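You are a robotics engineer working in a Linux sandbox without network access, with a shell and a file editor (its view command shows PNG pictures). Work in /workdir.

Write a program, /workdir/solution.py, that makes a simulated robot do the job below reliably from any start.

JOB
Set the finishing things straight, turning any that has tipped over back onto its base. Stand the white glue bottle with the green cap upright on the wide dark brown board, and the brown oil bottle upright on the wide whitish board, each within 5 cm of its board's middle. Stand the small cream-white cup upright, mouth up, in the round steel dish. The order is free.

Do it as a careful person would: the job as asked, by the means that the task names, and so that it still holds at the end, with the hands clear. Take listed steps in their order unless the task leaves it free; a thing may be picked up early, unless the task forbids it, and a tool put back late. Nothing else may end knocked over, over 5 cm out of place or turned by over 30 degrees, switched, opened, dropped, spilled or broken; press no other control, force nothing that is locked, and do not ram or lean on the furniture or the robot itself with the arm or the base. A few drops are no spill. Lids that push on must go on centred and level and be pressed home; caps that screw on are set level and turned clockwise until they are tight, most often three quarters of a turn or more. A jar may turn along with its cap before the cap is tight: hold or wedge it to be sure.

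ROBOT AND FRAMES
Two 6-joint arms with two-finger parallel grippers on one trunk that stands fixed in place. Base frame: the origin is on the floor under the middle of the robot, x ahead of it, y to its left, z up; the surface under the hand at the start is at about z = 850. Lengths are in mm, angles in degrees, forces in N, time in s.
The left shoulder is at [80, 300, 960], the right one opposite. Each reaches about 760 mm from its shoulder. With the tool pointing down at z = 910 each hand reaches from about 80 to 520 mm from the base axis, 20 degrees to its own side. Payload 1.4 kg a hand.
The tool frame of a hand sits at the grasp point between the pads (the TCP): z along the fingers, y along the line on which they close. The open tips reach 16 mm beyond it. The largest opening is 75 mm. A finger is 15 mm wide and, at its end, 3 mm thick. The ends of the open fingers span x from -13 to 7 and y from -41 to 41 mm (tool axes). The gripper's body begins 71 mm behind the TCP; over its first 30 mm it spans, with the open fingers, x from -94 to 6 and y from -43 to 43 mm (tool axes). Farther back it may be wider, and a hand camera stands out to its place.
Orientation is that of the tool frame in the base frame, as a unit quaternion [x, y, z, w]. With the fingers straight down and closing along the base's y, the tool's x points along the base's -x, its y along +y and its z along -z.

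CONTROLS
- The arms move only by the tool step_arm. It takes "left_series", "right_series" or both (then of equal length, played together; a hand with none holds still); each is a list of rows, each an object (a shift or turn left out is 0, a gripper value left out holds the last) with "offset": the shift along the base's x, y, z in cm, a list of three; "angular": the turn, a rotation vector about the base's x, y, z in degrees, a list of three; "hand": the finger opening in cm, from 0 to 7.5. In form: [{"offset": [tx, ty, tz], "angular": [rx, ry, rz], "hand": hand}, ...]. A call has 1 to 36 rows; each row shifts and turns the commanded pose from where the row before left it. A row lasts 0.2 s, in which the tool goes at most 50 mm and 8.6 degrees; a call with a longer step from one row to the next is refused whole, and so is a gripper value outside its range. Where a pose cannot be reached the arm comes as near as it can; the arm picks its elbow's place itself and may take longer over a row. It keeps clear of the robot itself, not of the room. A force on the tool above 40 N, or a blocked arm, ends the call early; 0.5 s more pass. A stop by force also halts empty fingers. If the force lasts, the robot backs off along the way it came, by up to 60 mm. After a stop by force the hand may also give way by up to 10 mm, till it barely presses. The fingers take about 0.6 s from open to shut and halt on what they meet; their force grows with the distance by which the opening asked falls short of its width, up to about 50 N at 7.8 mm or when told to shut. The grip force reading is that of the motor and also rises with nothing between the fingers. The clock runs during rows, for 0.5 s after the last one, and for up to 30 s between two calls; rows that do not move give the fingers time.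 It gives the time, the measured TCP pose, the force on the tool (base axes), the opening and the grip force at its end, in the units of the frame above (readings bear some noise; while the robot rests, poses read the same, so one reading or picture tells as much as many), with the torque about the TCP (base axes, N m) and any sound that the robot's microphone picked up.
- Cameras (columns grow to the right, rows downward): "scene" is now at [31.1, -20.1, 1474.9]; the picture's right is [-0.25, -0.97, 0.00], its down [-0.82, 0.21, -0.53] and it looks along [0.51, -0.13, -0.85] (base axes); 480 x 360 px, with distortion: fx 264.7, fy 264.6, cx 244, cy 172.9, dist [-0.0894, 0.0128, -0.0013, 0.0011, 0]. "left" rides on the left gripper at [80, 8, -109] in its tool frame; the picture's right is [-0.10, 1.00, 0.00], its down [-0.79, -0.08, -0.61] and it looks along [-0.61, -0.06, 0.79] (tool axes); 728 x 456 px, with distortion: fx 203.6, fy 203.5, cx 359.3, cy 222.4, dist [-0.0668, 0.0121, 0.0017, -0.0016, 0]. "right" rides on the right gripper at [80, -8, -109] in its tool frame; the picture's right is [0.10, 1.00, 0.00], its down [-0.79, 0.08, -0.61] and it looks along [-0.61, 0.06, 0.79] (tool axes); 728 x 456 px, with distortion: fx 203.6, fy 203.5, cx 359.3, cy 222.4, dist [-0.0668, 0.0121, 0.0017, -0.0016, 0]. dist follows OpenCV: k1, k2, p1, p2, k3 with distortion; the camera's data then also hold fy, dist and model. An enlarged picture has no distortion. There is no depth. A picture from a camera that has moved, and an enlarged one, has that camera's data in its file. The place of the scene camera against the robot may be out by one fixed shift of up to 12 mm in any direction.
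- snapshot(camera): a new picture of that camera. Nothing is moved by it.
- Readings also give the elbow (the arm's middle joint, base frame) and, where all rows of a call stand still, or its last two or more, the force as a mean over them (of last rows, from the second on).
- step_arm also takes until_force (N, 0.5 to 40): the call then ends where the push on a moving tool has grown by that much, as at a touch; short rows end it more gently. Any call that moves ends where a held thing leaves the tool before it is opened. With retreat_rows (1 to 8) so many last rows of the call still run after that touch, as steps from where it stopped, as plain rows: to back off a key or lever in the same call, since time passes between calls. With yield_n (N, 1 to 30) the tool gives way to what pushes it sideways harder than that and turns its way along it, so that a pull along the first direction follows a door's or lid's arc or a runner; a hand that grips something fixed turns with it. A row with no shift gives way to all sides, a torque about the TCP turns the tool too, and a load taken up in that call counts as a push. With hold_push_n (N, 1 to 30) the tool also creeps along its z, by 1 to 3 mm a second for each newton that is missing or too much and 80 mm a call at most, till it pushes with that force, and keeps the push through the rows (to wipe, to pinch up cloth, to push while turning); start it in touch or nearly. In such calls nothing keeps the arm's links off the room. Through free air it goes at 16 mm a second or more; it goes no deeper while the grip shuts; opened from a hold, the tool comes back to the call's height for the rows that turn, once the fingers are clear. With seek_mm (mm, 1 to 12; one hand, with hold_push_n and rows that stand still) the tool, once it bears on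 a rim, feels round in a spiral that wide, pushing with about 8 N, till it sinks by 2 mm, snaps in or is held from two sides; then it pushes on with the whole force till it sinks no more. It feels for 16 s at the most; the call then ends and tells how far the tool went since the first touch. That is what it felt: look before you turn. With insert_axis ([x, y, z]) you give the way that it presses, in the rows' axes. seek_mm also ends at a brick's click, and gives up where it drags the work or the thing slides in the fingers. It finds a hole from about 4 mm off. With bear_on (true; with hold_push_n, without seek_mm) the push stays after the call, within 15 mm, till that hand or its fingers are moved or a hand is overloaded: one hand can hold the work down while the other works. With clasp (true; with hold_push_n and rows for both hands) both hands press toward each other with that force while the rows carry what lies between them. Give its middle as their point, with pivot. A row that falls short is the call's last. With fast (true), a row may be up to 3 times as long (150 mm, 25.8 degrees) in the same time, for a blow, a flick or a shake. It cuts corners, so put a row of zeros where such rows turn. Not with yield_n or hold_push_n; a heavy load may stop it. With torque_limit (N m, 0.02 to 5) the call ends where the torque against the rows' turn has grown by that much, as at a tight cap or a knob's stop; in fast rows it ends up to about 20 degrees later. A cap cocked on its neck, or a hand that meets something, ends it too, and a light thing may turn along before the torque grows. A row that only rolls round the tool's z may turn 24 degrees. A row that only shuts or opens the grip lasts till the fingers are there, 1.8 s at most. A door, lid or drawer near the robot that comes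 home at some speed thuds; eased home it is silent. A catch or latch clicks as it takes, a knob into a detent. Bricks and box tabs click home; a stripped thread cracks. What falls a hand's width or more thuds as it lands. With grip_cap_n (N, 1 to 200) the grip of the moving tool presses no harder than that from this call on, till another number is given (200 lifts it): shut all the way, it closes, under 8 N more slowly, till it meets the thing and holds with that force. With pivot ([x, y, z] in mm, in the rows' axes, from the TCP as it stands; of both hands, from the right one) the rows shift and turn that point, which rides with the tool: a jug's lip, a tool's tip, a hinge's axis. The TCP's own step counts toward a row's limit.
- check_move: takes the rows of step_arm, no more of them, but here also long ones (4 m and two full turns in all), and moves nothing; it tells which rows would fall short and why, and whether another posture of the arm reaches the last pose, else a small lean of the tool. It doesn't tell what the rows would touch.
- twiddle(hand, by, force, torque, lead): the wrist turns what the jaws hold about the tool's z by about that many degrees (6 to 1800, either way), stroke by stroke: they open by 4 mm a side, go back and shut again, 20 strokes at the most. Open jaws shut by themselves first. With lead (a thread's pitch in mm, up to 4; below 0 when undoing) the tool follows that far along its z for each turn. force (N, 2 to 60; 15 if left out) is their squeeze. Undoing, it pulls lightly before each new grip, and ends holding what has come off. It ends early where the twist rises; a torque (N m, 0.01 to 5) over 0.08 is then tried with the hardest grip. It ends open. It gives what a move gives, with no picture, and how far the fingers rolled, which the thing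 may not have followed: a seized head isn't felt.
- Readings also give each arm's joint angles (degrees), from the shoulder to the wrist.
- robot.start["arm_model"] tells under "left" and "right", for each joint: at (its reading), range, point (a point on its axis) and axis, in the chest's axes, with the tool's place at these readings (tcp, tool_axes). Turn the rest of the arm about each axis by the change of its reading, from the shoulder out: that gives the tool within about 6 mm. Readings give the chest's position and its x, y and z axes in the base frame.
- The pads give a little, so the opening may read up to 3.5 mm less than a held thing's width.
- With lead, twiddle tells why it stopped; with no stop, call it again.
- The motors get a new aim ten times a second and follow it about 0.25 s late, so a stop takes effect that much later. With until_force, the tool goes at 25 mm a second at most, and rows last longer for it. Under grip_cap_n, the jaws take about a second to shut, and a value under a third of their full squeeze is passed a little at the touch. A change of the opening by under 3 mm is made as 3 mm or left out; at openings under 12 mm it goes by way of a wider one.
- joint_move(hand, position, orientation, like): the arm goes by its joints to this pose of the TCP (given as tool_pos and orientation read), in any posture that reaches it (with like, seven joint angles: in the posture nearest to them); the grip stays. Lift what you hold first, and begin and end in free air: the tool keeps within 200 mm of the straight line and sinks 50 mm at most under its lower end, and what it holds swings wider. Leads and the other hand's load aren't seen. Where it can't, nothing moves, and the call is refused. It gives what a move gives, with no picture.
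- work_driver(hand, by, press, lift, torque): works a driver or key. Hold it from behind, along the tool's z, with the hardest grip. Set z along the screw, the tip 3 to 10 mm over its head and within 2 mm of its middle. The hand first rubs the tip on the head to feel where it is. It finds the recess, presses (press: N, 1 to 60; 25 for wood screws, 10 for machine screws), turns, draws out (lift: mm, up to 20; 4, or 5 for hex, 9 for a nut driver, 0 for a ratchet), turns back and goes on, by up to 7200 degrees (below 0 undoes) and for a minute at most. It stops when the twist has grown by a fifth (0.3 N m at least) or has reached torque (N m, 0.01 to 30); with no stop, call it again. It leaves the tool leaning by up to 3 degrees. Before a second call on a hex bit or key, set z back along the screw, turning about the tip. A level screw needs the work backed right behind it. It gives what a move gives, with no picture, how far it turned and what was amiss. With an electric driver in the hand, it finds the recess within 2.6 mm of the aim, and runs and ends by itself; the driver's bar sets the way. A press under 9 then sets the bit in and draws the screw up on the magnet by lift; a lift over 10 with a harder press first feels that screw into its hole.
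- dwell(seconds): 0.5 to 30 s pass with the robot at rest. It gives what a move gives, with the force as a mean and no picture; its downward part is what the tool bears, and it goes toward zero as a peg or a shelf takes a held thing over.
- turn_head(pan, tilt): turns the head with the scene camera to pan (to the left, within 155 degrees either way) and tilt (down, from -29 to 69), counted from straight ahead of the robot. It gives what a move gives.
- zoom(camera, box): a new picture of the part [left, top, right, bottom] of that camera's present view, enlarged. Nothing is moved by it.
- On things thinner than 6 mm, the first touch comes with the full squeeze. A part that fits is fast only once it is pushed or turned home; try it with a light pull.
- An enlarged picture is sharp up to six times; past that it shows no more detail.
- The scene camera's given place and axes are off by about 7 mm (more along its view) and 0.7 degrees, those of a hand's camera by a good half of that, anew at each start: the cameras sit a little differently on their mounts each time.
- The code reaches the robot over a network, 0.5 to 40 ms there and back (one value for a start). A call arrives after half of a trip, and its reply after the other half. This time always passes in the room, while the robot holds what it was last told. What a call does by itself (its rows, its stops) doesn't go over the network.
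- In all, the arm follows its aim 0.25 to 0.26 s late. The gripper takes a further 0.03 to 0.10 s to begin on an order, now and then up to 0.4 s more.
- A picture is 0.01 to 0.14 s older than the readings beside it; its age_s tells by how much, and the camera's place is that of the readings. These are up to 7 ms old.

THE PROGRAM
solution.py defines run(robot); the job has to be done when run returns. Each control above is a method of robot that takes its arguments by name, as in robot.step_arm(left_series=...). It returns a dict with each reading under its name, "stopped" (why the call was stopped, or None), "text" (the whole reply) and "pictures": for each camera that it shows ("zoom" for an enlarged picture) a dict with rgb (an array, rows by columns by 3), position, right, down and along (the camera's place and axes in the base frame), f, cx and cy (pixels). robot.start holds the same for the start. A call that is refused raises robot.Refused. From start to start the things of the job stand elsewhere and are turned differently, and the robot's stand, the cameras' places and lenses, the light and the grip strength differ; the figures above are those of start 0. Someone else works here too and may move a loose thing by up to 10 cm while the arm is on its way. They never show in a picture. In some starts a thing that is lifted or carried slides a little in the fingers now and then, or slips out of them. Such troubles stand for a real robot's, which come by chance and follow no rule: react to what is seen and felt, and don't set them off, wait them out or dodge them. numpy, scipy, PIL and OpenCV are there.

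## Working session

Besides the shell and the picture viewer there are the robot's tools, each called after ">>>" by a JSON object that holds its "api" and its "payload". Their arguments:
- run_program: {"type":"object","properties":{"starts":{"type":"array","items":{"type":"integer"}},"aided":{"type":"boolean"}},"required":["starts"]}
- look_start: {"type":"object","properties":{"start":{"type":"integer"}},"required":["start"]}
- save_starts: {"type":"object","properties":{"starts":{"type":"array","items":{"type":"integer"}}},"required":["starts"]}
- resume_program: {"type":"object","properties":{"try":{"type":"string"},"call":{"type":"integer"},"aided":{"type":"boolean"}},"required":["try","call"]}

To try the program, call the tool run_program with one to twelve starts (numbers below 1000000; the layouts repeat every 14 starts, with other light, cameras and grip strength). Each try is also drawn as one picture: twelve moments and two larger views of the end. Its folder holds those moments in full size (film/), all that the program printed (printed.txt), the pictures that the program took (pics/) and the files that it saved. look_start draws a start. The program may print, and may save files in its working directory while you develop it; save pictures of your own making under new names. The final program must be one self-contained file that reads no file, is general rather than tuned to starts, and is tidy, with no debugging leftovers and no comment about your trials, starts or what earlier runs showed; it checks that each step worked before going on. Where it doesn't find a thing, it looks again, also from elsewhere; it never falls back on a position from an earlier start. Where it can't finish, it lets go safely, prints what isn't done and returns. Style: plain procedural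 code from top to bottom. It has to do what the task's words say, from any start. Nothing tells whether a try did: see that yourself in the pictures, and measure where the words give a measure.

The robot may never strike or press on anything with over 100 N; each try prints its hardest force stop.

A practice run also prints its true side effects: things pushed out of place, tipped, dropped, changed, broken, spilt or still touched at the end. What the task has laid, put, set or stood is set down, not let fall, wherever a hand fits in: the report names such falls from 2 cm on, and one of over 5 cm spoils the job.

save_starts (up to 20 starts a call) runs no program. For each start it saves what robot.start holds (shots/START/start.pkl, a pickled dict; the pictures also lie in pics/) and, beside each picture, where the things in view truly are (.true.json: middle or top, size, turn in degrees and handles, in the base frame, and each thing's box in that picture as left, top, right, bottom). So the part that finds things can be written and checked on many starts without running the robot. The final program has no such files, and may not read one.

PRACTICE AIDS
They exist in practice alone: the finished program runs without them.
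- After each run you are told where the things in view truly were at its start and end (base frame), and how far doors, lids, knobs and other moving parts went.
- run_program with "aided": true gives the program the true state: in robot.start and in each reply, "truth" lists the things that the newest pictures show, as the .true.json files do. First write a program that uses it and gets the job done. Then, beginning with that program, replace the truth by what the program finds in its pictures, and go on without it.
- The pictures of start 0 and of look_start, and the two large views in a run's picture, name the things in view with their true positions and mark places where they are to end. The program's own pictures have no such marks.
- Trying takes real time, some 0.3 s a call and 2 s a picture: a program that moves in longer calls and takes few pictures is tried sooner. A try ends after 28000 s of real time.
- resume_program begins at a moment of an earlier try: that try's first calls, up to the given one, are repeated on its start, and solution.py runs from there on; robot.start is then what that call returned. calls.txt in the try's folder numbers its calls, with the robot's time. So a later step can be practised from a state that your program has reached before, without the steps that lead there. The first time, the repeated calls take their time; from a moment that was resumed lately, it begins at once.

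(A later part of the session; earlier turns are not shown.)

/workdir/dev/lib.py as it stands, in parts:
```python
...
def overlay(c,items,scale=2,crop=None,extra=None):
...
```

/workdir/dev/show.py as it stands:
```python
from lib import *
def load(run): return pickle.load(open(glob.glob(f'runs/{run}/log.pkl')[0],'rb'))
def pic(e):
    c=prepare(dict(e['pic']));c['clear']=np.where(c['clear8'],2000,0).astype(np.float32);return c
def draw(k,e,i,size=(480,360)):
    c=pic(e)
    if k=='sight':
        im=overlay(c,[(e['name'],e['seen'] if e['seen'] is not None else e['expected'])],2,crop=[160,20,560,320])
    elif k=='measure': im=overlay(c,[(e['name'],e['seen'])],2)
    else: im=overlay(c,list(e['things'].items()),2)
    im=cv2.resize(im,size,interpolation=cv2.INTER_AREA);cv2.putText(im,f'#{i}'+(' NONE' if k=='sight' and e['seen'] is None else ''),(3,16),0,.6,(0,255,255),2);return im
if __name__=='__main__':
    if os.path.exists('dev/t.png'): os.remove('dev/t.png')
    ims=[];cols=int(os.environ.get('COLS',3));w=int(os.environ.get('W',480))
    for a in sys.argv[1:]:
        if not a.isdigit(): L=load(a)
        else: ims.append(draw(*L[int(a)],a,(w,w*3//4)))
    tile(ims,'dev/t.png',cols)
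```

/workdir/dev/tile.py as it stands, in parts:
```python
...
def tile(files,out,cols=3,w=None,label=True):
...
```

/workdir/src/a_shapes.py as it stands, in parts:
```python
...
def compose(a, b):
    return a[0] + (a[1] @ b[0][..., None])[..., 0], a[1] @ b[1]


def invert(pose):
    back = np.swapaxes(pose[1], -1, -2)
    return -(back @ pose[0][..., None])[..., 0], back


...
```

```bash
cd /workdir; for s in 28 29 30 31 32 33 34 35; do echo == $s; grep "cup" runs/008_start$s/dev.txt | grep -v "~~\|search" | cut -c9-150 | sed 's/world.*tilt \(.*\) err/t \1 err/; s/ open.*//' | grep -v "d \[ *-\?[0-2]\.[0-9]* *-\?[0-2]\.[0-9]* *-\?[0-2]\.[0-9]* *\] rot" ; done
```

```text
== 28
  measure #5 cup sc 1.28 (0.61+0.69) [428.1 -13.4 891.5] tilt 42 err [5.1 9.6 0.5] ttilt 46
PLAN cup right [  0.  -40.5  34. ] lean 71 q [ 36.   7. 128. -12.   4.  -5.]   0.2s call 143
  sight #44 cup sc 0.56 d [ 7.9 -0.6  0.3] rot [-1.6 18.   4.1] t 30.1 err [3.3 8.9 1.9] ttilt 29
>>> Both bottles and the cup stand upright on their places. call 189
== 29
  measure #5 cup sc 1.22 (0.57+0.69) [471.8  27.3 891.9] tilt 47 err [-1.2  0.3  0.9] ttilt 46
PLAN cup right [  0.  -40.5  34. ] lean 71 q [ 37.  23. 111. -11.   4.  -7.]   0.2s call 179
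  sight #44 cup sc 0.70 d [ 2.  -2.9 -6.6] rot [-1.4 -0.3  0.3] t 46.3 err [-5.  -5.7  3.2] ttilt 46
  sight #47 cup sc 0.62 d [-4.5 -0.1  0.3] rot [-2.8  0.7  0.9] t 44.1 err [-3.9 -6.1  4.6] ttilt 43
>>> Both bottles and the cup stand upright on their places. call 232
== 30
  measure #5 cup sc 1.15 (0.54+0.65) [476.   23.2 884.6] tilt 21 err [ 3.  -3.8 -6.4] ttilt 46
PLAN cup right [  0.  -40.5  34. ] lean 58 q [34. 30. 93. 15.  2. -7.]   0.1s call 172
  sight #44 cup sc 0.53 d [-11.2   7.7  -2.8] rot [ -0.1 -27.6  -6.4] t 47.0 err [3.2 6.4 3. ] ttilt 46
>>> cup: the cup lies otherwise than it seemed call 176
  measure #46 cup sc 1.16 (0.59+0.56) [476.7  23.6 884.4] tilt 22 err [ 3.7 -3.4 -6.6] ttilt 46
PLAN cup right [  0.  -40.5  34. ] lean 58 q [34. 29. 95. 12.  2. -6.]   0.1s call 184
  sight #51 cup sc 0.56 d [-10.7   8.1  -2.2] rot [ -1.  -26.9  -5.7] t 47.0 err [4.  7.  2.1] ttilt 46
>>> cup: the cup lies otherwise than it seemed call 188
  measure #52 cup sc 1.33 (0.71+0.58) [482.1  27.5 892. ] tilt 45 err [9.1 0.5 1. ] ttilt 46
PLAN cup right [  0.  -40.5  34. ] lean 58 q [ 33.  25. 111. -15. -10. -33.]   0.2s call 194
  sight #56 cup sc 0.59 d [-4.5  7.5 -2.3] rot [ 0.1 -2.9 -0.7] t 47.0 err [2.1 5.8 3. ] ttilt 46
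  sight #59 cup sc 0.63 d [-3.7 -1.4 -0.7] rot [-2.5 -0.6  1.3] t 45.3 err [2.6 5.8 3.8] ttilt 44
  measure #68 cup sc 1.33 (0.77+0.47) [ 640.5 -256.7  888.3] tilt 2 err [6.5 0.3 1.3] ttilt 0
>>> Both bottles and the cup stand upright on their places. call 253
== 31
  measure #5 cup sc 1.41 (0.71+0.69) [483.3  26.6 892. ] tilt 44 err [10.3 -0.4  1. ] ttilt 46
PLAN cup right [  0.  -40.5  34. ] lean 58 q [ 34.  22. 115. -21.  -9. -25.]   0.2s call 137
  sight #34 cup sc 0.66 d [-6.1  2.4 -1.7] rot [ 1.  -2.1 -1. ] t 46.7 err [7.5 3.2 6. ] ttilt 46
  sight #37 cup sc 0.73 d [-3.  -1.2  0.5] rot [-1.9 -1.2  0.8] t 46.7 err [8.7 2.9 6.9] ttilt 45
  measure #42 cup sc 1.25 (0.71+0.46) [ 644.4 -278.7  888.6] tilt 2 err [15.4  2.3  1.6] ttilt 0
>>> Both bottles and the cup stand upright on their places. call 189
== 32
  measure #5 cup sc 1.23 (0.57+0.72) [414.7  13.8 883.4] tilt 18 err [ -8.3 -13.2  -7.6] ttilt 46
PLAN cup right [  0.  -40.5  34. ] lean 71 q [38. 31. 86. 34. -0. -1.]   0.2s call 144
  sight #42 cup sc 0.62 d [-9.9 -1.3 -7.2] rot [  6.6 -27.9  -7.1] t 46.7 err [ -3.3 -11.4   3.6] ttilt 46
>>> cup: the cup lies otherwise than it seemed call 148
PLAN cup right [  0.  -40.5  34. ] lean 71 q [ 41.  15. 122. -13.   8.  -7.]   0.2s call 153
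  sight #49 cup sc 0.60 d [-4.8 -0.9  1.7] rot [-2.7  1.2  1. ] t 44.1 err [ -3.3 -11.3   4. ] ttilt 43
  measure #54 cup sc 1.32 (0.71+0.54) [ 574.4 -341.6  888.2] tilt 2 err [  1.4 -13.6   1.2] ttilt 0
>>> Both bottles and the cup stand upright on their places. call 201
== 33
  measure #5 cup sc 1.17 (0.55+0.66) [422.4  29.6 883.8] tilt 18 err [-0.6  2.6 -7.2] ttilt 46
PLAN cup right [  0.  -40.5  34. ] lean 71 q [36. 30. 88. 34. -2.  8.]   0.2s call 194
  sight #49 cup sc 0.55 d [-9.6  0.  -3.9] rot [  3.  -26.8  -6.2] t 44.9 err [4.9 5.8 1. ] ttilt 46
>>> cup: the cup lies otherwise than it seemed call 198
PLAN cup right [  0.  -40.5  34. ] lean 71 q [ 38.  17. 118.  -9.   1.  -5.]   0.2s call 203
  sight #53 cup sc 0.66 d [-1.4  0.3 -3.4] rot [ 1.9 -1.  -0.7] t 46.6 err [2.9 5.1 4. ] ttilt 46
  sight #56 cup sc 0.63 d [-5.1 -0.5  1.2] rot [-2.2  2.1  1. ] t 44.4 err [4.7 4.8 4.5] ttilt 43
  measure #61 cup sc 1.37 (0.76+0.53) [ 525.1 -251.7  887.1] tilt 0 err [6.1 4.3 0.1] ttilt 0
>>> Both bottles and the cup stand upright on their places. call 253
== 34
  measure #5 cup sc 1.20 (0.55+0.69) [525.9 -27.6 891.7] tilt 44 err [ 2.9 -4.6  0.7] ttilt 46
PLAN cup right [  0.  -40.5  34. ] lean 44 q [ 24.  24. 119. -39. -28. -34.]   0.1s call 161
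  sight #43 cup sc 0.64 d [ 0.1 -5.9 -7. ] rot [-0.6 -5.  -0.8] t 46.7 err [  3.6 -12.4   5.4] ttilt 46
  measure #55 cup sc 0.88 (0.54+0.24) [ 712.8 -308.3  887. ] tilt 0 err [ 15.8 -10.3   0. ] ttilt 0
look #57 missing ['cup'] 1.5s
  measure #58 cup sc 0.92 (0.58+0.22) [ 700.3 -303.4  887. ] tilt 0 err [ 3.3 -5.4  0. ] ttilt 0
  measure #59 cup sc 0.66 (0.21+0.57) [565.8 248.6 910.7] tilt 40 err [-131.2  546.6   23.7] ttilt 0
look #60 missing ['cup'] 2.9s
  measure #61 cup sc 0.63 (0.21+0.53) [585.7 260.6 911.3] tilt 43 err [-111.3  558.6   24.3] ttilt 0
look #62 missing ['cup'] 2.4s
  measure #63 cup sc 0.63 (0.20+0.55) [566.3 249.2 912.4] tilt 53 err [-130.7  547.2   25.4] ttilt 0
  measure #64 cup sc 0.90 (0.55+0.24) [ 715.8 -303.4  887. ] tilt 0 err [18.8 -5.4  0. ] ttilt 0
look #65 missing ['cup'] 2.7s
  measure #66 cup sc 0.67 (0.23+0.55) [581.6 250.4 911.3] tilt 43 err [-115.4  548.4   24.3] ttilt 0
look #67 missing ['cup'] 2.4s
>>> Not done: the cup does not stand on its steel dish. call 243
== 35
  measure #5 cup sc 1.13 (0.50+0.69) [466.6  33.  892. ] tilt 47 err [-6.4  6.   1. ] ttilt 46
PLAN cup right [  0.  -40.5  34. ] lean 58 q [ 37.  22. 117. -24.  -3. -28.]   0.2s call 228
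  sight #54 cup sc 0.65 d [ 0.8 -4.6 -4.2] rot [-3.5 -2.9  1.3] t 46.4 err [-6.   0.6  4.1] ttilt 46
  measure #62 cup sc 1.20 (0.63+0.53) [ 630.6 -253.   887.7] tilt 1 err [-5.4  4.   0.7] ttilt 0
>>> Both bottles and the cup stand upright on their places. call 279
```

```bash
cd /workdir; for s in 28 29 30 31 32 33 34 35; do echo == $s; grep "~~ truth" runs/008_start$s/dev.txt | grep -v "glue bottle\|oil bottle" | awk '{k=$0; sub(/.*truth /,"",k); sub(/ \[.*/,"",k); if(k!="cup" || c++<2) print}' | cut -c1-130; grep "PLAN\|lowered" runs/008_start$s/dev.txt | cut -c1-125; done
```

```text
== 28
[262.3]       ~~ truth cup [423.0, -23.0, 891.0] -> [425.0, -22.0, 894.0] tilt 43 call 155
[264.1]       ~~ truth cup [425.0, -22.0, 894.0] -> [423.0, -24.0, 891.0] tilt 42 call 156
[ 57.1] PLAN oil bottle left [  5.   0. 100.] lean 18 q [-24.  15. 126. -33.  -2.  -3.]   0.6s call 33
[113.4]   lowered to [ 1.6 -0.3  3.5] [-0.  -0.7 -0.1] 1.8/-1 8.3/-0 6.5/-0 7.3/1 6.0/-1 7.7/-1 3.2/-0 3.2/-0 4.9/0 3.2/1 0.2
[127.0] PLAN glue bottle right [ 5.  0. 86.] lean 18 q [-14.   3. 130.  43. -18.  93.]   1.9s call 82
[167.9] PLAN glue bottle right [ 5.  0. 86.] lean 18 q [-15.   3. 131.  43. -18.  92.]   2.0s call 103
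[224.2]   lowered to [-1.4 -0.4  2.4] [-0.1  0.2  0.1] 13.2/-1 10.7/-2 10.6/-1 3.9/-2 -0.9/-1 4.5/-2 0.4/-3 -1.2/-0 relax [-3
[241.1] PLAN cup right [  0.  -40.5  34. ] lean 71 q [ 36.   7. 128. -12.   4.  -5.]   0.2s call 143
[300.4]   lowered to [ 3.2 -1.3 -0. ] [-0.2 -0.9 -0.1] 5.3/-1 7.1/-0 7.3/-0 7.2/1 4.1/1 7.2/1 4.7/0 3.2/0 4.6/0 3.7/1 1.6/0 0
== 29
[321.8]       ~~ truth cup [470.0, 27.0, 891.0] -> [471.0, 28.0, 896.0] tilt 42 call 199
[323.2]       ~~ truth cup [471.0, 28.0, 896.0] -> [457.0, 25.0, 943.0] tilt 43 call 200
[ 56.3] PLAN oil bottle left [  5.   0. 100.] lean 18 q [-16.  20. 119. -33.   3.  -2.]   0.5s call 33
[118.2]   lowered to [ 1.4 -0.1  4.8] [ 0.1 -0.9  0.1] 3.3/-2 5.9/-0 1.6/-0 8.5/-1 6.1/0 7.9/-0 7.0/0 3.2/-1 4.0/0 4.7/0 0.9/
[132.5] PLAN glue bottle right [ 5.  0. 86.] lean 24 q [ -6.  19. 115.  44. -24.  97.] spare [ 385.7 -220.   850. ] 6.5s call
[195.6]   lowered to [ 2.2 -0.1  2.1] [ 0.2 -1.  -0.2] 3.4/-0 6.4/-1 7.2/-0 6.6/0 7.6/0 3.0/0 4.8/-0 4.4/-0 4.2/1 3.3/-0 1.7/
[209.8] PLAN glue bottle left [ 5.  0. 86.] lean 18 q [-58.  39.  91. -24.  -1.  -4.]   1.7s call 132
[273.3]   lowered to [-0.7 -0.3  6.7] [ 0.1  0.  -0.1] 6.6/-2 28.2/-1 5.2/-3 2.3/-1 1.8/-1 1.0/-3 1.8/-3 0.3/-2 0.8/-2 relax 
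[291.5] PLAN cup right [  0.  -40.5  34. ] lean 71 q [ 37.  23. 111. -11.   4.  -7.]   0.2s call 179
[357.1]   lowered to [-2.8 -0.2  3.9] [-0.2  0.5 -0.2] 7.9/-0 5.5/1 7.5/-0 3.6/-1 11.9/-2 2.2/1 3.7/-2 0.1/-2 -0.2/0 6.2/-2 0
== 30
[383.8]       ~~ truth cup [473.0, 27.0, 893.0] -> [470.0, 25.0, 891.0] tilt 42 call 211
[384.9]       ~~ truth cup [470.0, 25.0, 891.0] -> [472.0, 24.0, 895.0] tilt 42 call 212
[ 55.5] PLAN oil bottle left [  5.   0. 100.] lean 18 q [-17.  25. 111. -23.  -2.   1.]   0.3s call 32
[109.6]   lowered to [1.2 0.6 6.2] [-0.  -0.5  0.1] 6.2/-4 4.5/-1 4.6/-1 7.9/-0 7.1/-1 6.6/-1 3.8/-1 3.8/-1 4.1/-1 0.2/0 -0.2
[124.3] PLAN glue bottle right [ 5.  0. 96.] lean -0 q [-1. 35. 83. 57. -1. 88.]   3.1s call 80
[212.5]   lowered to [ 0.2 -0.1 -3.2] [ 0.3 -0.2  0. ] 7.7/-4 6.8/-0 7.6/0 5.4/-2 7.2/-1 4.1/-1 3.4/-0 2.5/-1 4.4/-0 4.3/-1 3
[225.9] PLAN glue bottle right [ 5.  0. 96.] lean -0 q [-4. 33. 87. 58. -6. 42.]   4.0s call 135
[287.8]   lowered to [ 0.4  0.8 56.8] [ 0.4 -1.3  0.1] 0.5/1 0.2/2 0.7/2 -0.0/2 relax [-1.1 -0.4  3.1]
[304.7] PLAN cup right [  0.  -40.5  34. ] lean 58 q [34. 30. 93. 15.  2. -7.]   0.1s call 172
[331.9] PLAN cup right [  0.  -40.5  34. ] lean 58 q [34. 29. 95. 12.  2. -6.]   0.1s call 184
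[357.9] PLAN cup right [  0.  -40.5  34. ] lean 58 q [ 33.  25. 111. -15. -10. -33.]   0.2s call 194
[435.7]   lowered to [ 0.3 -0.1  1.6] [ 0.3 -0.4 -0.1] 5.2/-5 7.0/-1 15.4/1 10.5/0 5.4/-1 5.4/-1 0.8/-1 0.9/-1 0.8/-0 2.2/-1 
== 31
[254.8]       ~~ truth cup [472.0, 25.0, 891.0] -> [468.0, 23.0, 891.0] tilt 43 call 157
[256.2]       ~~ truth cup [468.0, 23.0, 891.0] -> [471.0, 23.0, 893.0] tilt 43 call 158
[ 56.8] PLAN oil bottle left [  5.   0. 100.] lean 18 q [-16.  17. 123. -37.   0.   1.]   0.5s call 32
[117.2]   lowered to [ 1.  -0.6  6.3] [ 0.  -0.8 -0. ] 12.0/-2 3.6/-1 3.2/-1 7.3/-1 5.1/1 5.3/-1 3.5/-1 2.8/0 4.1/-0 0.2/0 0.
[132.8] PLAN glue bottle right [ 5.  0. 86.] lean 12 q [ -4.  40.  77.  63. -11.  90.]   3.1s call 84
[205.1]   lowered to [-0.3 -0.9  6.7] [-0.1  0.2 -0.1] 8.6/-2 9.5/-2 -0.7/-1 9.2/-2 4.1/-2 3.5/-2 -1.9/-2 2.7/-2 -0.2/-3 0.9/
[223.5] PLAN cup right [  0.  -40.5  34. ] lean 58 q [ 34.  22. 115. -21.  -9. -25.]   0.2s call 137
[289.1]   lowered to [0.1 0.8 3.7] [-0.2  0.1  0. ] 22.4/-2 4.3/1 6.4/-1 3.7/-1 0.1/-2 -1.9/-2 0.2/0 6.9/-1 1.3/0 5.9/0 2.2/1
== 32
[290.5]       ~~ truth cup [423.0, 27.0, 891.0] -> [426.0, 29.0, 894.0] tilt 43 call 164
[295.3]       ~~ truth cup [424.0, 27.0, 893.0] -> [425.0, 26.0, 898.0] tilt 42 call 167
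[ 55.5] PLAN oil bottle left [  5.   0. 100.] lean 18 q [-19.   3. 136. -39.  -0.   1.]   0.4s call 33
[106.9]   lowered to [ 1.7 -0.9 29.9] [-0.  -1.3  0.1] 9.3/-0 7.6/-0 6.4/-1 1.9/1 0.5/-1 0.2/2 0.9/2 relax [0.2 0.2 1.8]
[119.7] PLAN glue bottle right [ 5.  0. 86.] lean 12 q [ -4.  29.  95.  57. -11.  86.]   4.0s call 75
[167.3] PLAN glue bottle right [ 5.  0. 72.] lean 12 q [ -4.  29.  95.  51. -12.  81.]   4.2s call 98
[228.8]   lowered to [1.1 0.1 3.8] [ 0.4 -0.7 -0.1] 4.4/0 5.7/-1 6.6/-0 7.9/1 5.5/0 6.9/0 5.1/0 3.5/-0 5.1/-0 0.5/-1 -0.3/-2 
[248.0] PLAN cup right [  0.  -40.5  34. ] lean 71 q [38. 31. 86. 34. -0. -1.]   0.2s call 144
[273.1] PLAN cup right [  0.  -40.5  34. ] lean 71 q [ 41.  15. 122. -13.   8.  -7.]   0.2s call 153
[330.1]   lowered to [ 2.3 -0.6  1. ] [-0.1 -0.9  0. ] 18.2/0 6.4/-2 2.2/0 10.4/-0 1.9/-0 0.7/-0 3.7/0 2.1/-0 2.9/-2 3.7/-0 0
== 33
[361.7]       ~~ truth cup [423.0, 27.0, 891.0] -> [425.0, 30.0, 895.0] tilt 42 call 217
[369.8]       ~~ truth cup [424.0, 29.0, 894.0] -> [420.0, 25.0, 891.0] tilt 41 call 219
[ 56.3] PLAN oil bottle left [  5.   0. 100.] lean 18 q [-17.  10. 131. -34.   4.   0.]   0.3s call 33
[ 91.9]   lowered to [ 2.  -0.2 54.9] [-0.7 -1.5  0.1] 0.7/3 0.0/3 0.3/4 0.3/5 relax [0.2 0.3 1.3]
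[106.2] PLAN oil bottle left [  5.   0. 100.] lean 18 q [-17.  11. 130. -34.   5.   1.]   0.3s call 64
[144.0]   lowered to [ 1.8 -0.9 55. ] [-0.6 -1.5 -0.2] 1.1/3 0.0/4 0.2/4 0.2/3 relax [ 0.4 -0.   1.6]
[158.1] PLAN oil bottle left [  5.   0. 100.] lean 18 q [-17.  12. 129. -34.   4.   1.]   0.3s call 95
[215.7]   lowered to [1.9 0.4 2.4] [ 0.2 -0.9  0.1] 6.2/0 8.1/-1 5.6/-0 7.6/0 6.7/-1 5.3/0 2.5/0 4.1/1 3.8/-1 4.2/-0 0.8/0 -0
[229.8] PLAN glue bottle right [ 5.  0. 86.] lean 18 q [ -2.  10. 124.  46. -19. 103.]   3.8s call 144
[296.4]   lowered to [1.  1.2 3.9] [ 0.4 -0.7  0.1] 13.4/-1 3.9/-1 5.9/-1 4.3/-1 6.2/-1 1.5/-0 2.4/-2 4.6/-0 3.3/-0 4.8/0 0.3
[314.9] PLAN cup right [  0.  -40.5  34. ] lean 71 q [36. 30. 88. 34. -2.  8.]   0.2s call 194
[339.8] PLAN cup right [  0.  -40.5  34. ] lean 71 q [ 38.  17. 118.  -9.   1.  -5.]   0.2s call 203
[404.4]   lowered to [ 2.1  0.1 -0.9] [ 0.2 -0.7 -0.1] 12.0/-0 9.8/0 4.9/-1 1.7/-1 3.1/-0 7.8/-1 3.4/0 4.8/0 2.4/0 5.3/2 1.8/
== 34
[158.9]       ~~ truth tape measure [550.0, -160.0, 883.0] -> [545.0, -154.0, 883.0] tilt 1 call 103
[294.3]       ~~ truth cup [523.0, -25.0, 891.0] -> [524.0, -25.0, 894.0] tilt 45 call 179
[295.5]       ~~ truth cup [524.0, -25.0, 894.0] -> [513.0, -38.0, 949.0] tilt 47 call 180
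[ 56.0] PLAN oil bottle left [  5.   0. 100.] lean 18 q [-21.  28. 105. -29.  -5.  -2.]   0.5s call 33
[114.6]   lowered to [ 2.1 -0.2  0.9] [-0.1 -1.1 -0.1] 2.4/-1 8.1/-0 4.9/0 8.5/-1 5.5/0 9.5/-0 3.1/-1 3.0/0 3.7/-1 4.8/-1 0.5
[129.4] PLAN glue bottle right [ 5.  0. 86.] lean 6 q [-8. 41. 74. 52. -7. 87.]   1.1s call 83
[178.9] PLAN glue bottle right [ 5.  0. 86.] lean 6 q [-6. 46. 65. 57. -8. 82.]   1.1s call 111
[246.0]   lowered to [-0.7 -0.1  6.5] [-0.2  0.3 -0. ] 12.6/-1 27.6/-3 1.4/-2 0.3/-2 2.8/-3 1.4/-3 -1.0/-2 relax [-0.5  0.3 -
[264.8] PLAN cup right [  0.  -40.5  34. ] lean 44 q [ 24.  24. 119. -39. -28. -34.]   0.1s call 161
[335.3]   lowered to [ 4.5 -1.5  3.6] [-0.2 -0.8 -0.1] 15.9/0 4.3/-0 7.8/0 6.8/-1 5.0/-1 2.2/0 0.5/-2 -2.2/-2 -1.5/-0 relax [
== 35
[203.3]       ~~ truth steel dish [600.0, -285.0, 871.0] -> [596.0, -284.0, 877.0] tilt 8 call 125
[205.8]       ~~ truth steel dish [596.0, -284.0, 877.0] -> [589.0, -281.0, 885.0] tilt 22 call 127
[209.5]       ~~ truth steel dish [588.0, -280.0, 887.0] -> [594.0, -274.0, 889.0] tilt 30 call 129
[213.7]       ~~ truth steel dish [594.0, -274.0, 889.0] -> [636.0, -256.0, 871.0] tilt 0 call 132
[398.0]       ~~ truth cup [472.0, 27.0, 891.0] -> [468.0, 25.0, 891.0] tilt 43 call 247
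[400.5]       ~~ truth cup [468.0, 25.0, 891.0] -> [470.0, 26.0, 897.0] tilt 43 call 249
[ 56.6] PLAN oil bottle left [  5.   0. 100.] lean 18 q [-17.  20. 119. -32.  -0.  -1.]   0.5s call 34
[ 95.6]   lowered to [ 1.2 -0.2 55.8] [-0.4 -1.4  0.1] 0.3/2 0.2/4 0.2/5 0.3/5 relax [ 0.1 -0.1  1.8]
[110.4] PLAN oil bottle left [  5.   0. 100.] lean 18 q [-18.  21. 117. -31.  -3.  -1.]   0.5s call 66
[171.1]   lowered to [ 2.2 -0.2  5.4] [ 0.1 -1.3  0. ] 0.8/-0 9.1/-0 4.9/-2 9.0/-1 5.9/-1 2.4/0 4.2/-0 3.5/-0 5.3/-0 2.9/-1 -
[185.8] PLAN glue bottle right [ 5.  0. 56.] lean 18 q [ -2.  45.  71.  70. -19.  91.]   5.4s call 118
[261.9]   lowered to [ -0.3   1.4 -10.5] [ 0.8 -0.3 -0.4] 3.9/-2 5.5/-1 7.2/-0 7.6/-0 9.9/0 1.1/-2 4.6/-1 4.7/-1 3.4/-1 5.0/-
[276.0] PLAN glue bottle right [ 5.  0. 86.] lean 6 q [-19.  35.  84.  61. -11.  33.]   2.1s call 176
[347.9]   lowered to [1.8 2.9 7.4] [ 0.6 -1.1  0.2] 16.5/-1 3.8/-1 5.8/-2 0.4/-2 3.7/-3 0.3/-2 -1.6/-3 2.0/-0 relax [ -4.5  -
[368.1] PLAN cup right [  0.  -40.5  34. ] lean 58 q [ 37.  22. 117. -24.  -3. -28.]   0.2s call 228
[430.7]   lowered to [0.7 0.5 4.8] [-0.1 -0.3  0.1] 5.5/-4 5.9/-1 15.9/-0 8.0/0 8.5/-0 2.2/-1 3.0/-1 0.3/-1 -2.1/-1 2.0/-3 re
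```

```bash
cd /workdir; export OMP_NUM_THREADS=1; grep -A34 "PLAN glue bottle right \[ 5.  0. 56" runs/008_start35/dev.txt | cut -c1-220; grep "measure.*\(dish\|glue\)" runs/008_start35/dev.txt | head -4 | cut -c1-200
```

```text
[185.8] PLAN glue bottle right [ 5.  0. 56.] lean 18 q [ -2.  45.  71.  70. -19.  91.]   5.4s call 118
[193.2]   fingers 75 75.0 g 0.1 moved [0. 0. 0.]
[193.2]   path to [ 493.7 -242.5  936.5] margin 14 top 1007 0.8s
[199.7]     leg err [-0.2 -1.8  3.8]
[199.7] look #31 missing [] 0.2s
[199.7]   sight #32 glue bottle sc 0.75 d [-2.1 -1.3 -1.2] rot [ 0.2  1.6 -0.5] world [ 484.5 -254.2  880.9] tilt 91.5 err [-6.5 -1.2  1.9] ttilt 90 open 75.0 g 0
[203.3]   reach 1 calls -> [1.4 0.5 0.9] [-0.9 -0.1 -0.3] F [-0.1 -0.1  1.9] lag [ 0.   0.5  0.3 -0.1 -0.3  0. ]
[203.3]   sight #33 glue bottle sc 0.73 d [-1.5  0.4 -1.1] rot [-0.   0.5  0.1] world [ 484.9 -256.   881.4] tilt 92.0 err [-6.1 -3.   2.4] ttilt 90 open 75.0 g 0
[203.3]       ~~ truth steel dish [600.0, -285.0, 871.0] -> [596.0, -284.0, 877.0] tilt 8 call 125
[205.8]   reach 1 calls -> [-1.3  0.4  1.4] [ 1.   0.6 -0.2] F [ 4.3 -0.2  2.9] lag [ 0.3  0.2  0.6 -0.9  0.7  0.2]
[205.8]   sight #34 glue bottle sc 0.70 d [0.6 0.5 1. ] rot [ 0.1 -0.4 -0.2] world [ 485.3 -255.1  880.6] tilt 91.7 err [-5.7 -2.1  1.6] ttilt 90 open 74.9 g 0
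[205.8]       ~~ truth glue bottle [491.0, -253.0, 879.0] -> [485.0, -252.0, 879.0] tilt 90 call 127
[205.8]       ~~ truth steel dish [596.0, -284.0, 877.0] -> [589.0, -281.0, 885.0] tilt 22 call 127
[209.5]       ~~ truth steel dish [588.0, -280.0, 887.0] -> [594.0, -274.0, 889.0] tilt 30 call 129
[213.7]   reach 5 calls -> [ 1.5 -0.6 10.5] [ 0.7 -0.8 -0.2] F [-10.9  -5.4  25.5] lag [ 1.9  7.8  3.2 -9.1  1.1 -0.1]
[213.7]       ~~ truth glue bottle [483.0, -252.0, 879.0] -> [503.0, -252.0, 880.0] tilt 90 call 132
[213.7]       ~~ truth steel dish [594.0, -274.0, 889.0] -> [636.0, -256.0, 871.0] tilt 0 call 132
[216.4]   fingers 0 57.6 g 51.9 moved [  9.8   4.3 -17.9]
[224.5]       ~~ truth glue bottle [503.0, -252.0, 880.0] -> [502.0, -245.0, 880.0] tilt 90 call 140
[225.6]   reach 8 calls -> [-1.5  6.7 -4.6] [-0.2  0.4  0.8] F [-1.  -1.1  2.2] lag [ 0.3  0.6  0.5 -0.2  1.6  0.4]
[225.6]       ~~ truth glue bottle [502.0, -245.0, 880.0] -> [484.0, -249.0, 906.0] tilt 88 call 141
[227.9]       ~~ truth glue bottle [484.0, -249.0, 906.0] -> [488.0, -252.0, 928.0] tilt 89 call 142
[229.7]   reach 2 calls -> [-1.  -2.7 -2.5] [-1.3  0.4  0.1] F [-0.3  0.  -3.7] lag [-0.4 -1.6 -0.9  0.6 -1.9 -0.3]
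[229.7]   sight #35 glue bottle sc 0.32 d [-0.8 -0.8  6.6] rot [ 0.5 10.4 -1.4] world [ 478.2 -251.8  908.6] tilt 102.7 err [ -9.8   0.2 -19.4] ttilt 89 open 57.6 g 52
[229.7]   placing None 0.1s
[229.7]   placing (array([ 371.5, -304.3,  880. ]), array([-17.,  31.,  90.,  62., -12.,  34.])) 0.1s
[229.7]   path to [ 408.  -346.6  942. ] margin 2 top 971 1.3s
[229.7]       ~~ truth glue bottle [488.0, -252.0, 928.0] -> [430.0, -284.0, 988.0] tilt 84 call 144
[234.5]     leg err [1.8 1.  6.2]
[234.5]       ~~ truth glue bottle [430.0, -284.0, 988.0] -> [429.0, -323.0, 965.0] tilt 84 call 145
[236.8]     leg err [-1.5 -0.4  1.5]
[236.8]       ~~ truth glue bottle [429.0, -323.0, 965.0] -> [431.0, -366.0, 959.0] tilt 81 call 146
[238.6]     leg err [1.2 1.7 2.8]
[238.6]   reach 0 calls -> [1.2 1.7 2.8] [ 0.4 -1.1 -0. ] F [ 0.2  1.6 -3.4] lag [-0.2  0.1 -1.1  1.  -0.5 -0. ]
[238.6]   sight #36 glue bottle sc 0.29 d [-2.5 -0.9  0.1] rot [-0.1  1.8  0.8] world [ 428.8 -370.7  937.3] tilt 91.5 err [ -2.2  -4.7 -21.7] ttilt 81 open 56.6 g 46
[ 16.3]   measure #4 glue bottle sc 1.40 (0.63+0.84) [ 485.8 -251.9  880.2] tilt 90 err [-5.2  1.1  1.2] ttilt 90
[ 16.3]   measure #6 steel dish sc 1.06 (0.56+0.47) [ 595.4 -281.1  871.1] tilt 0 err [-4.6  3.9  0.1] ttilt 0
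[238.6]   measure #37 steel dish sc 0.96 (0.55+0.33) [ 631.4 -252.4  871.1] tilt 0 err [-4.6  3.6  0.1] ttilt 0
[368.1]   measure #51 glue bottle sc 1.28 (0.62+0.68) [713.1  14.8 958. ] tilt 1 err [-3.9  6.8  2. ] ttilt 0
```

```bash
cd /workdir; export OMP_NUM_THREADS=1; cat > dev/s4.py <<'E'
from show import *
L=load(sys.argv[1]);ims=[]
for i in map(int,sys.argv[2:]):
    k,e=L[i];c=pic(e)
    if k=='sight':
        T=next(x for kk,x in L[i::-1] if kk=='look')['things']
        items=[(n,compose(invert(e['tool']),p)) for n,p in T.items() if n!=e['name']]+[(e['name'],e['seen'])]
        im=overlay(c,items,2,crop=[110,0,610,375])
    else: im=overlay(c,list(e['things'].items()) if k=='look' else [(e['name'],e['seen'])],2)
    im=cv2.resize(im,(800,600),interpolation=cv2.INTER_AREA);cv2.putText(im,f'#{i}',(3,16),0,.6,(0,255,255),2);ims.append(im)
if os.path.exists('dev/t.png'): os.remove('dev/t.png')
tile(ims,'dev/t.png',2)
E
python dev/s4.py 008_start35 32 33 34 35
```

```text
(no output)
```

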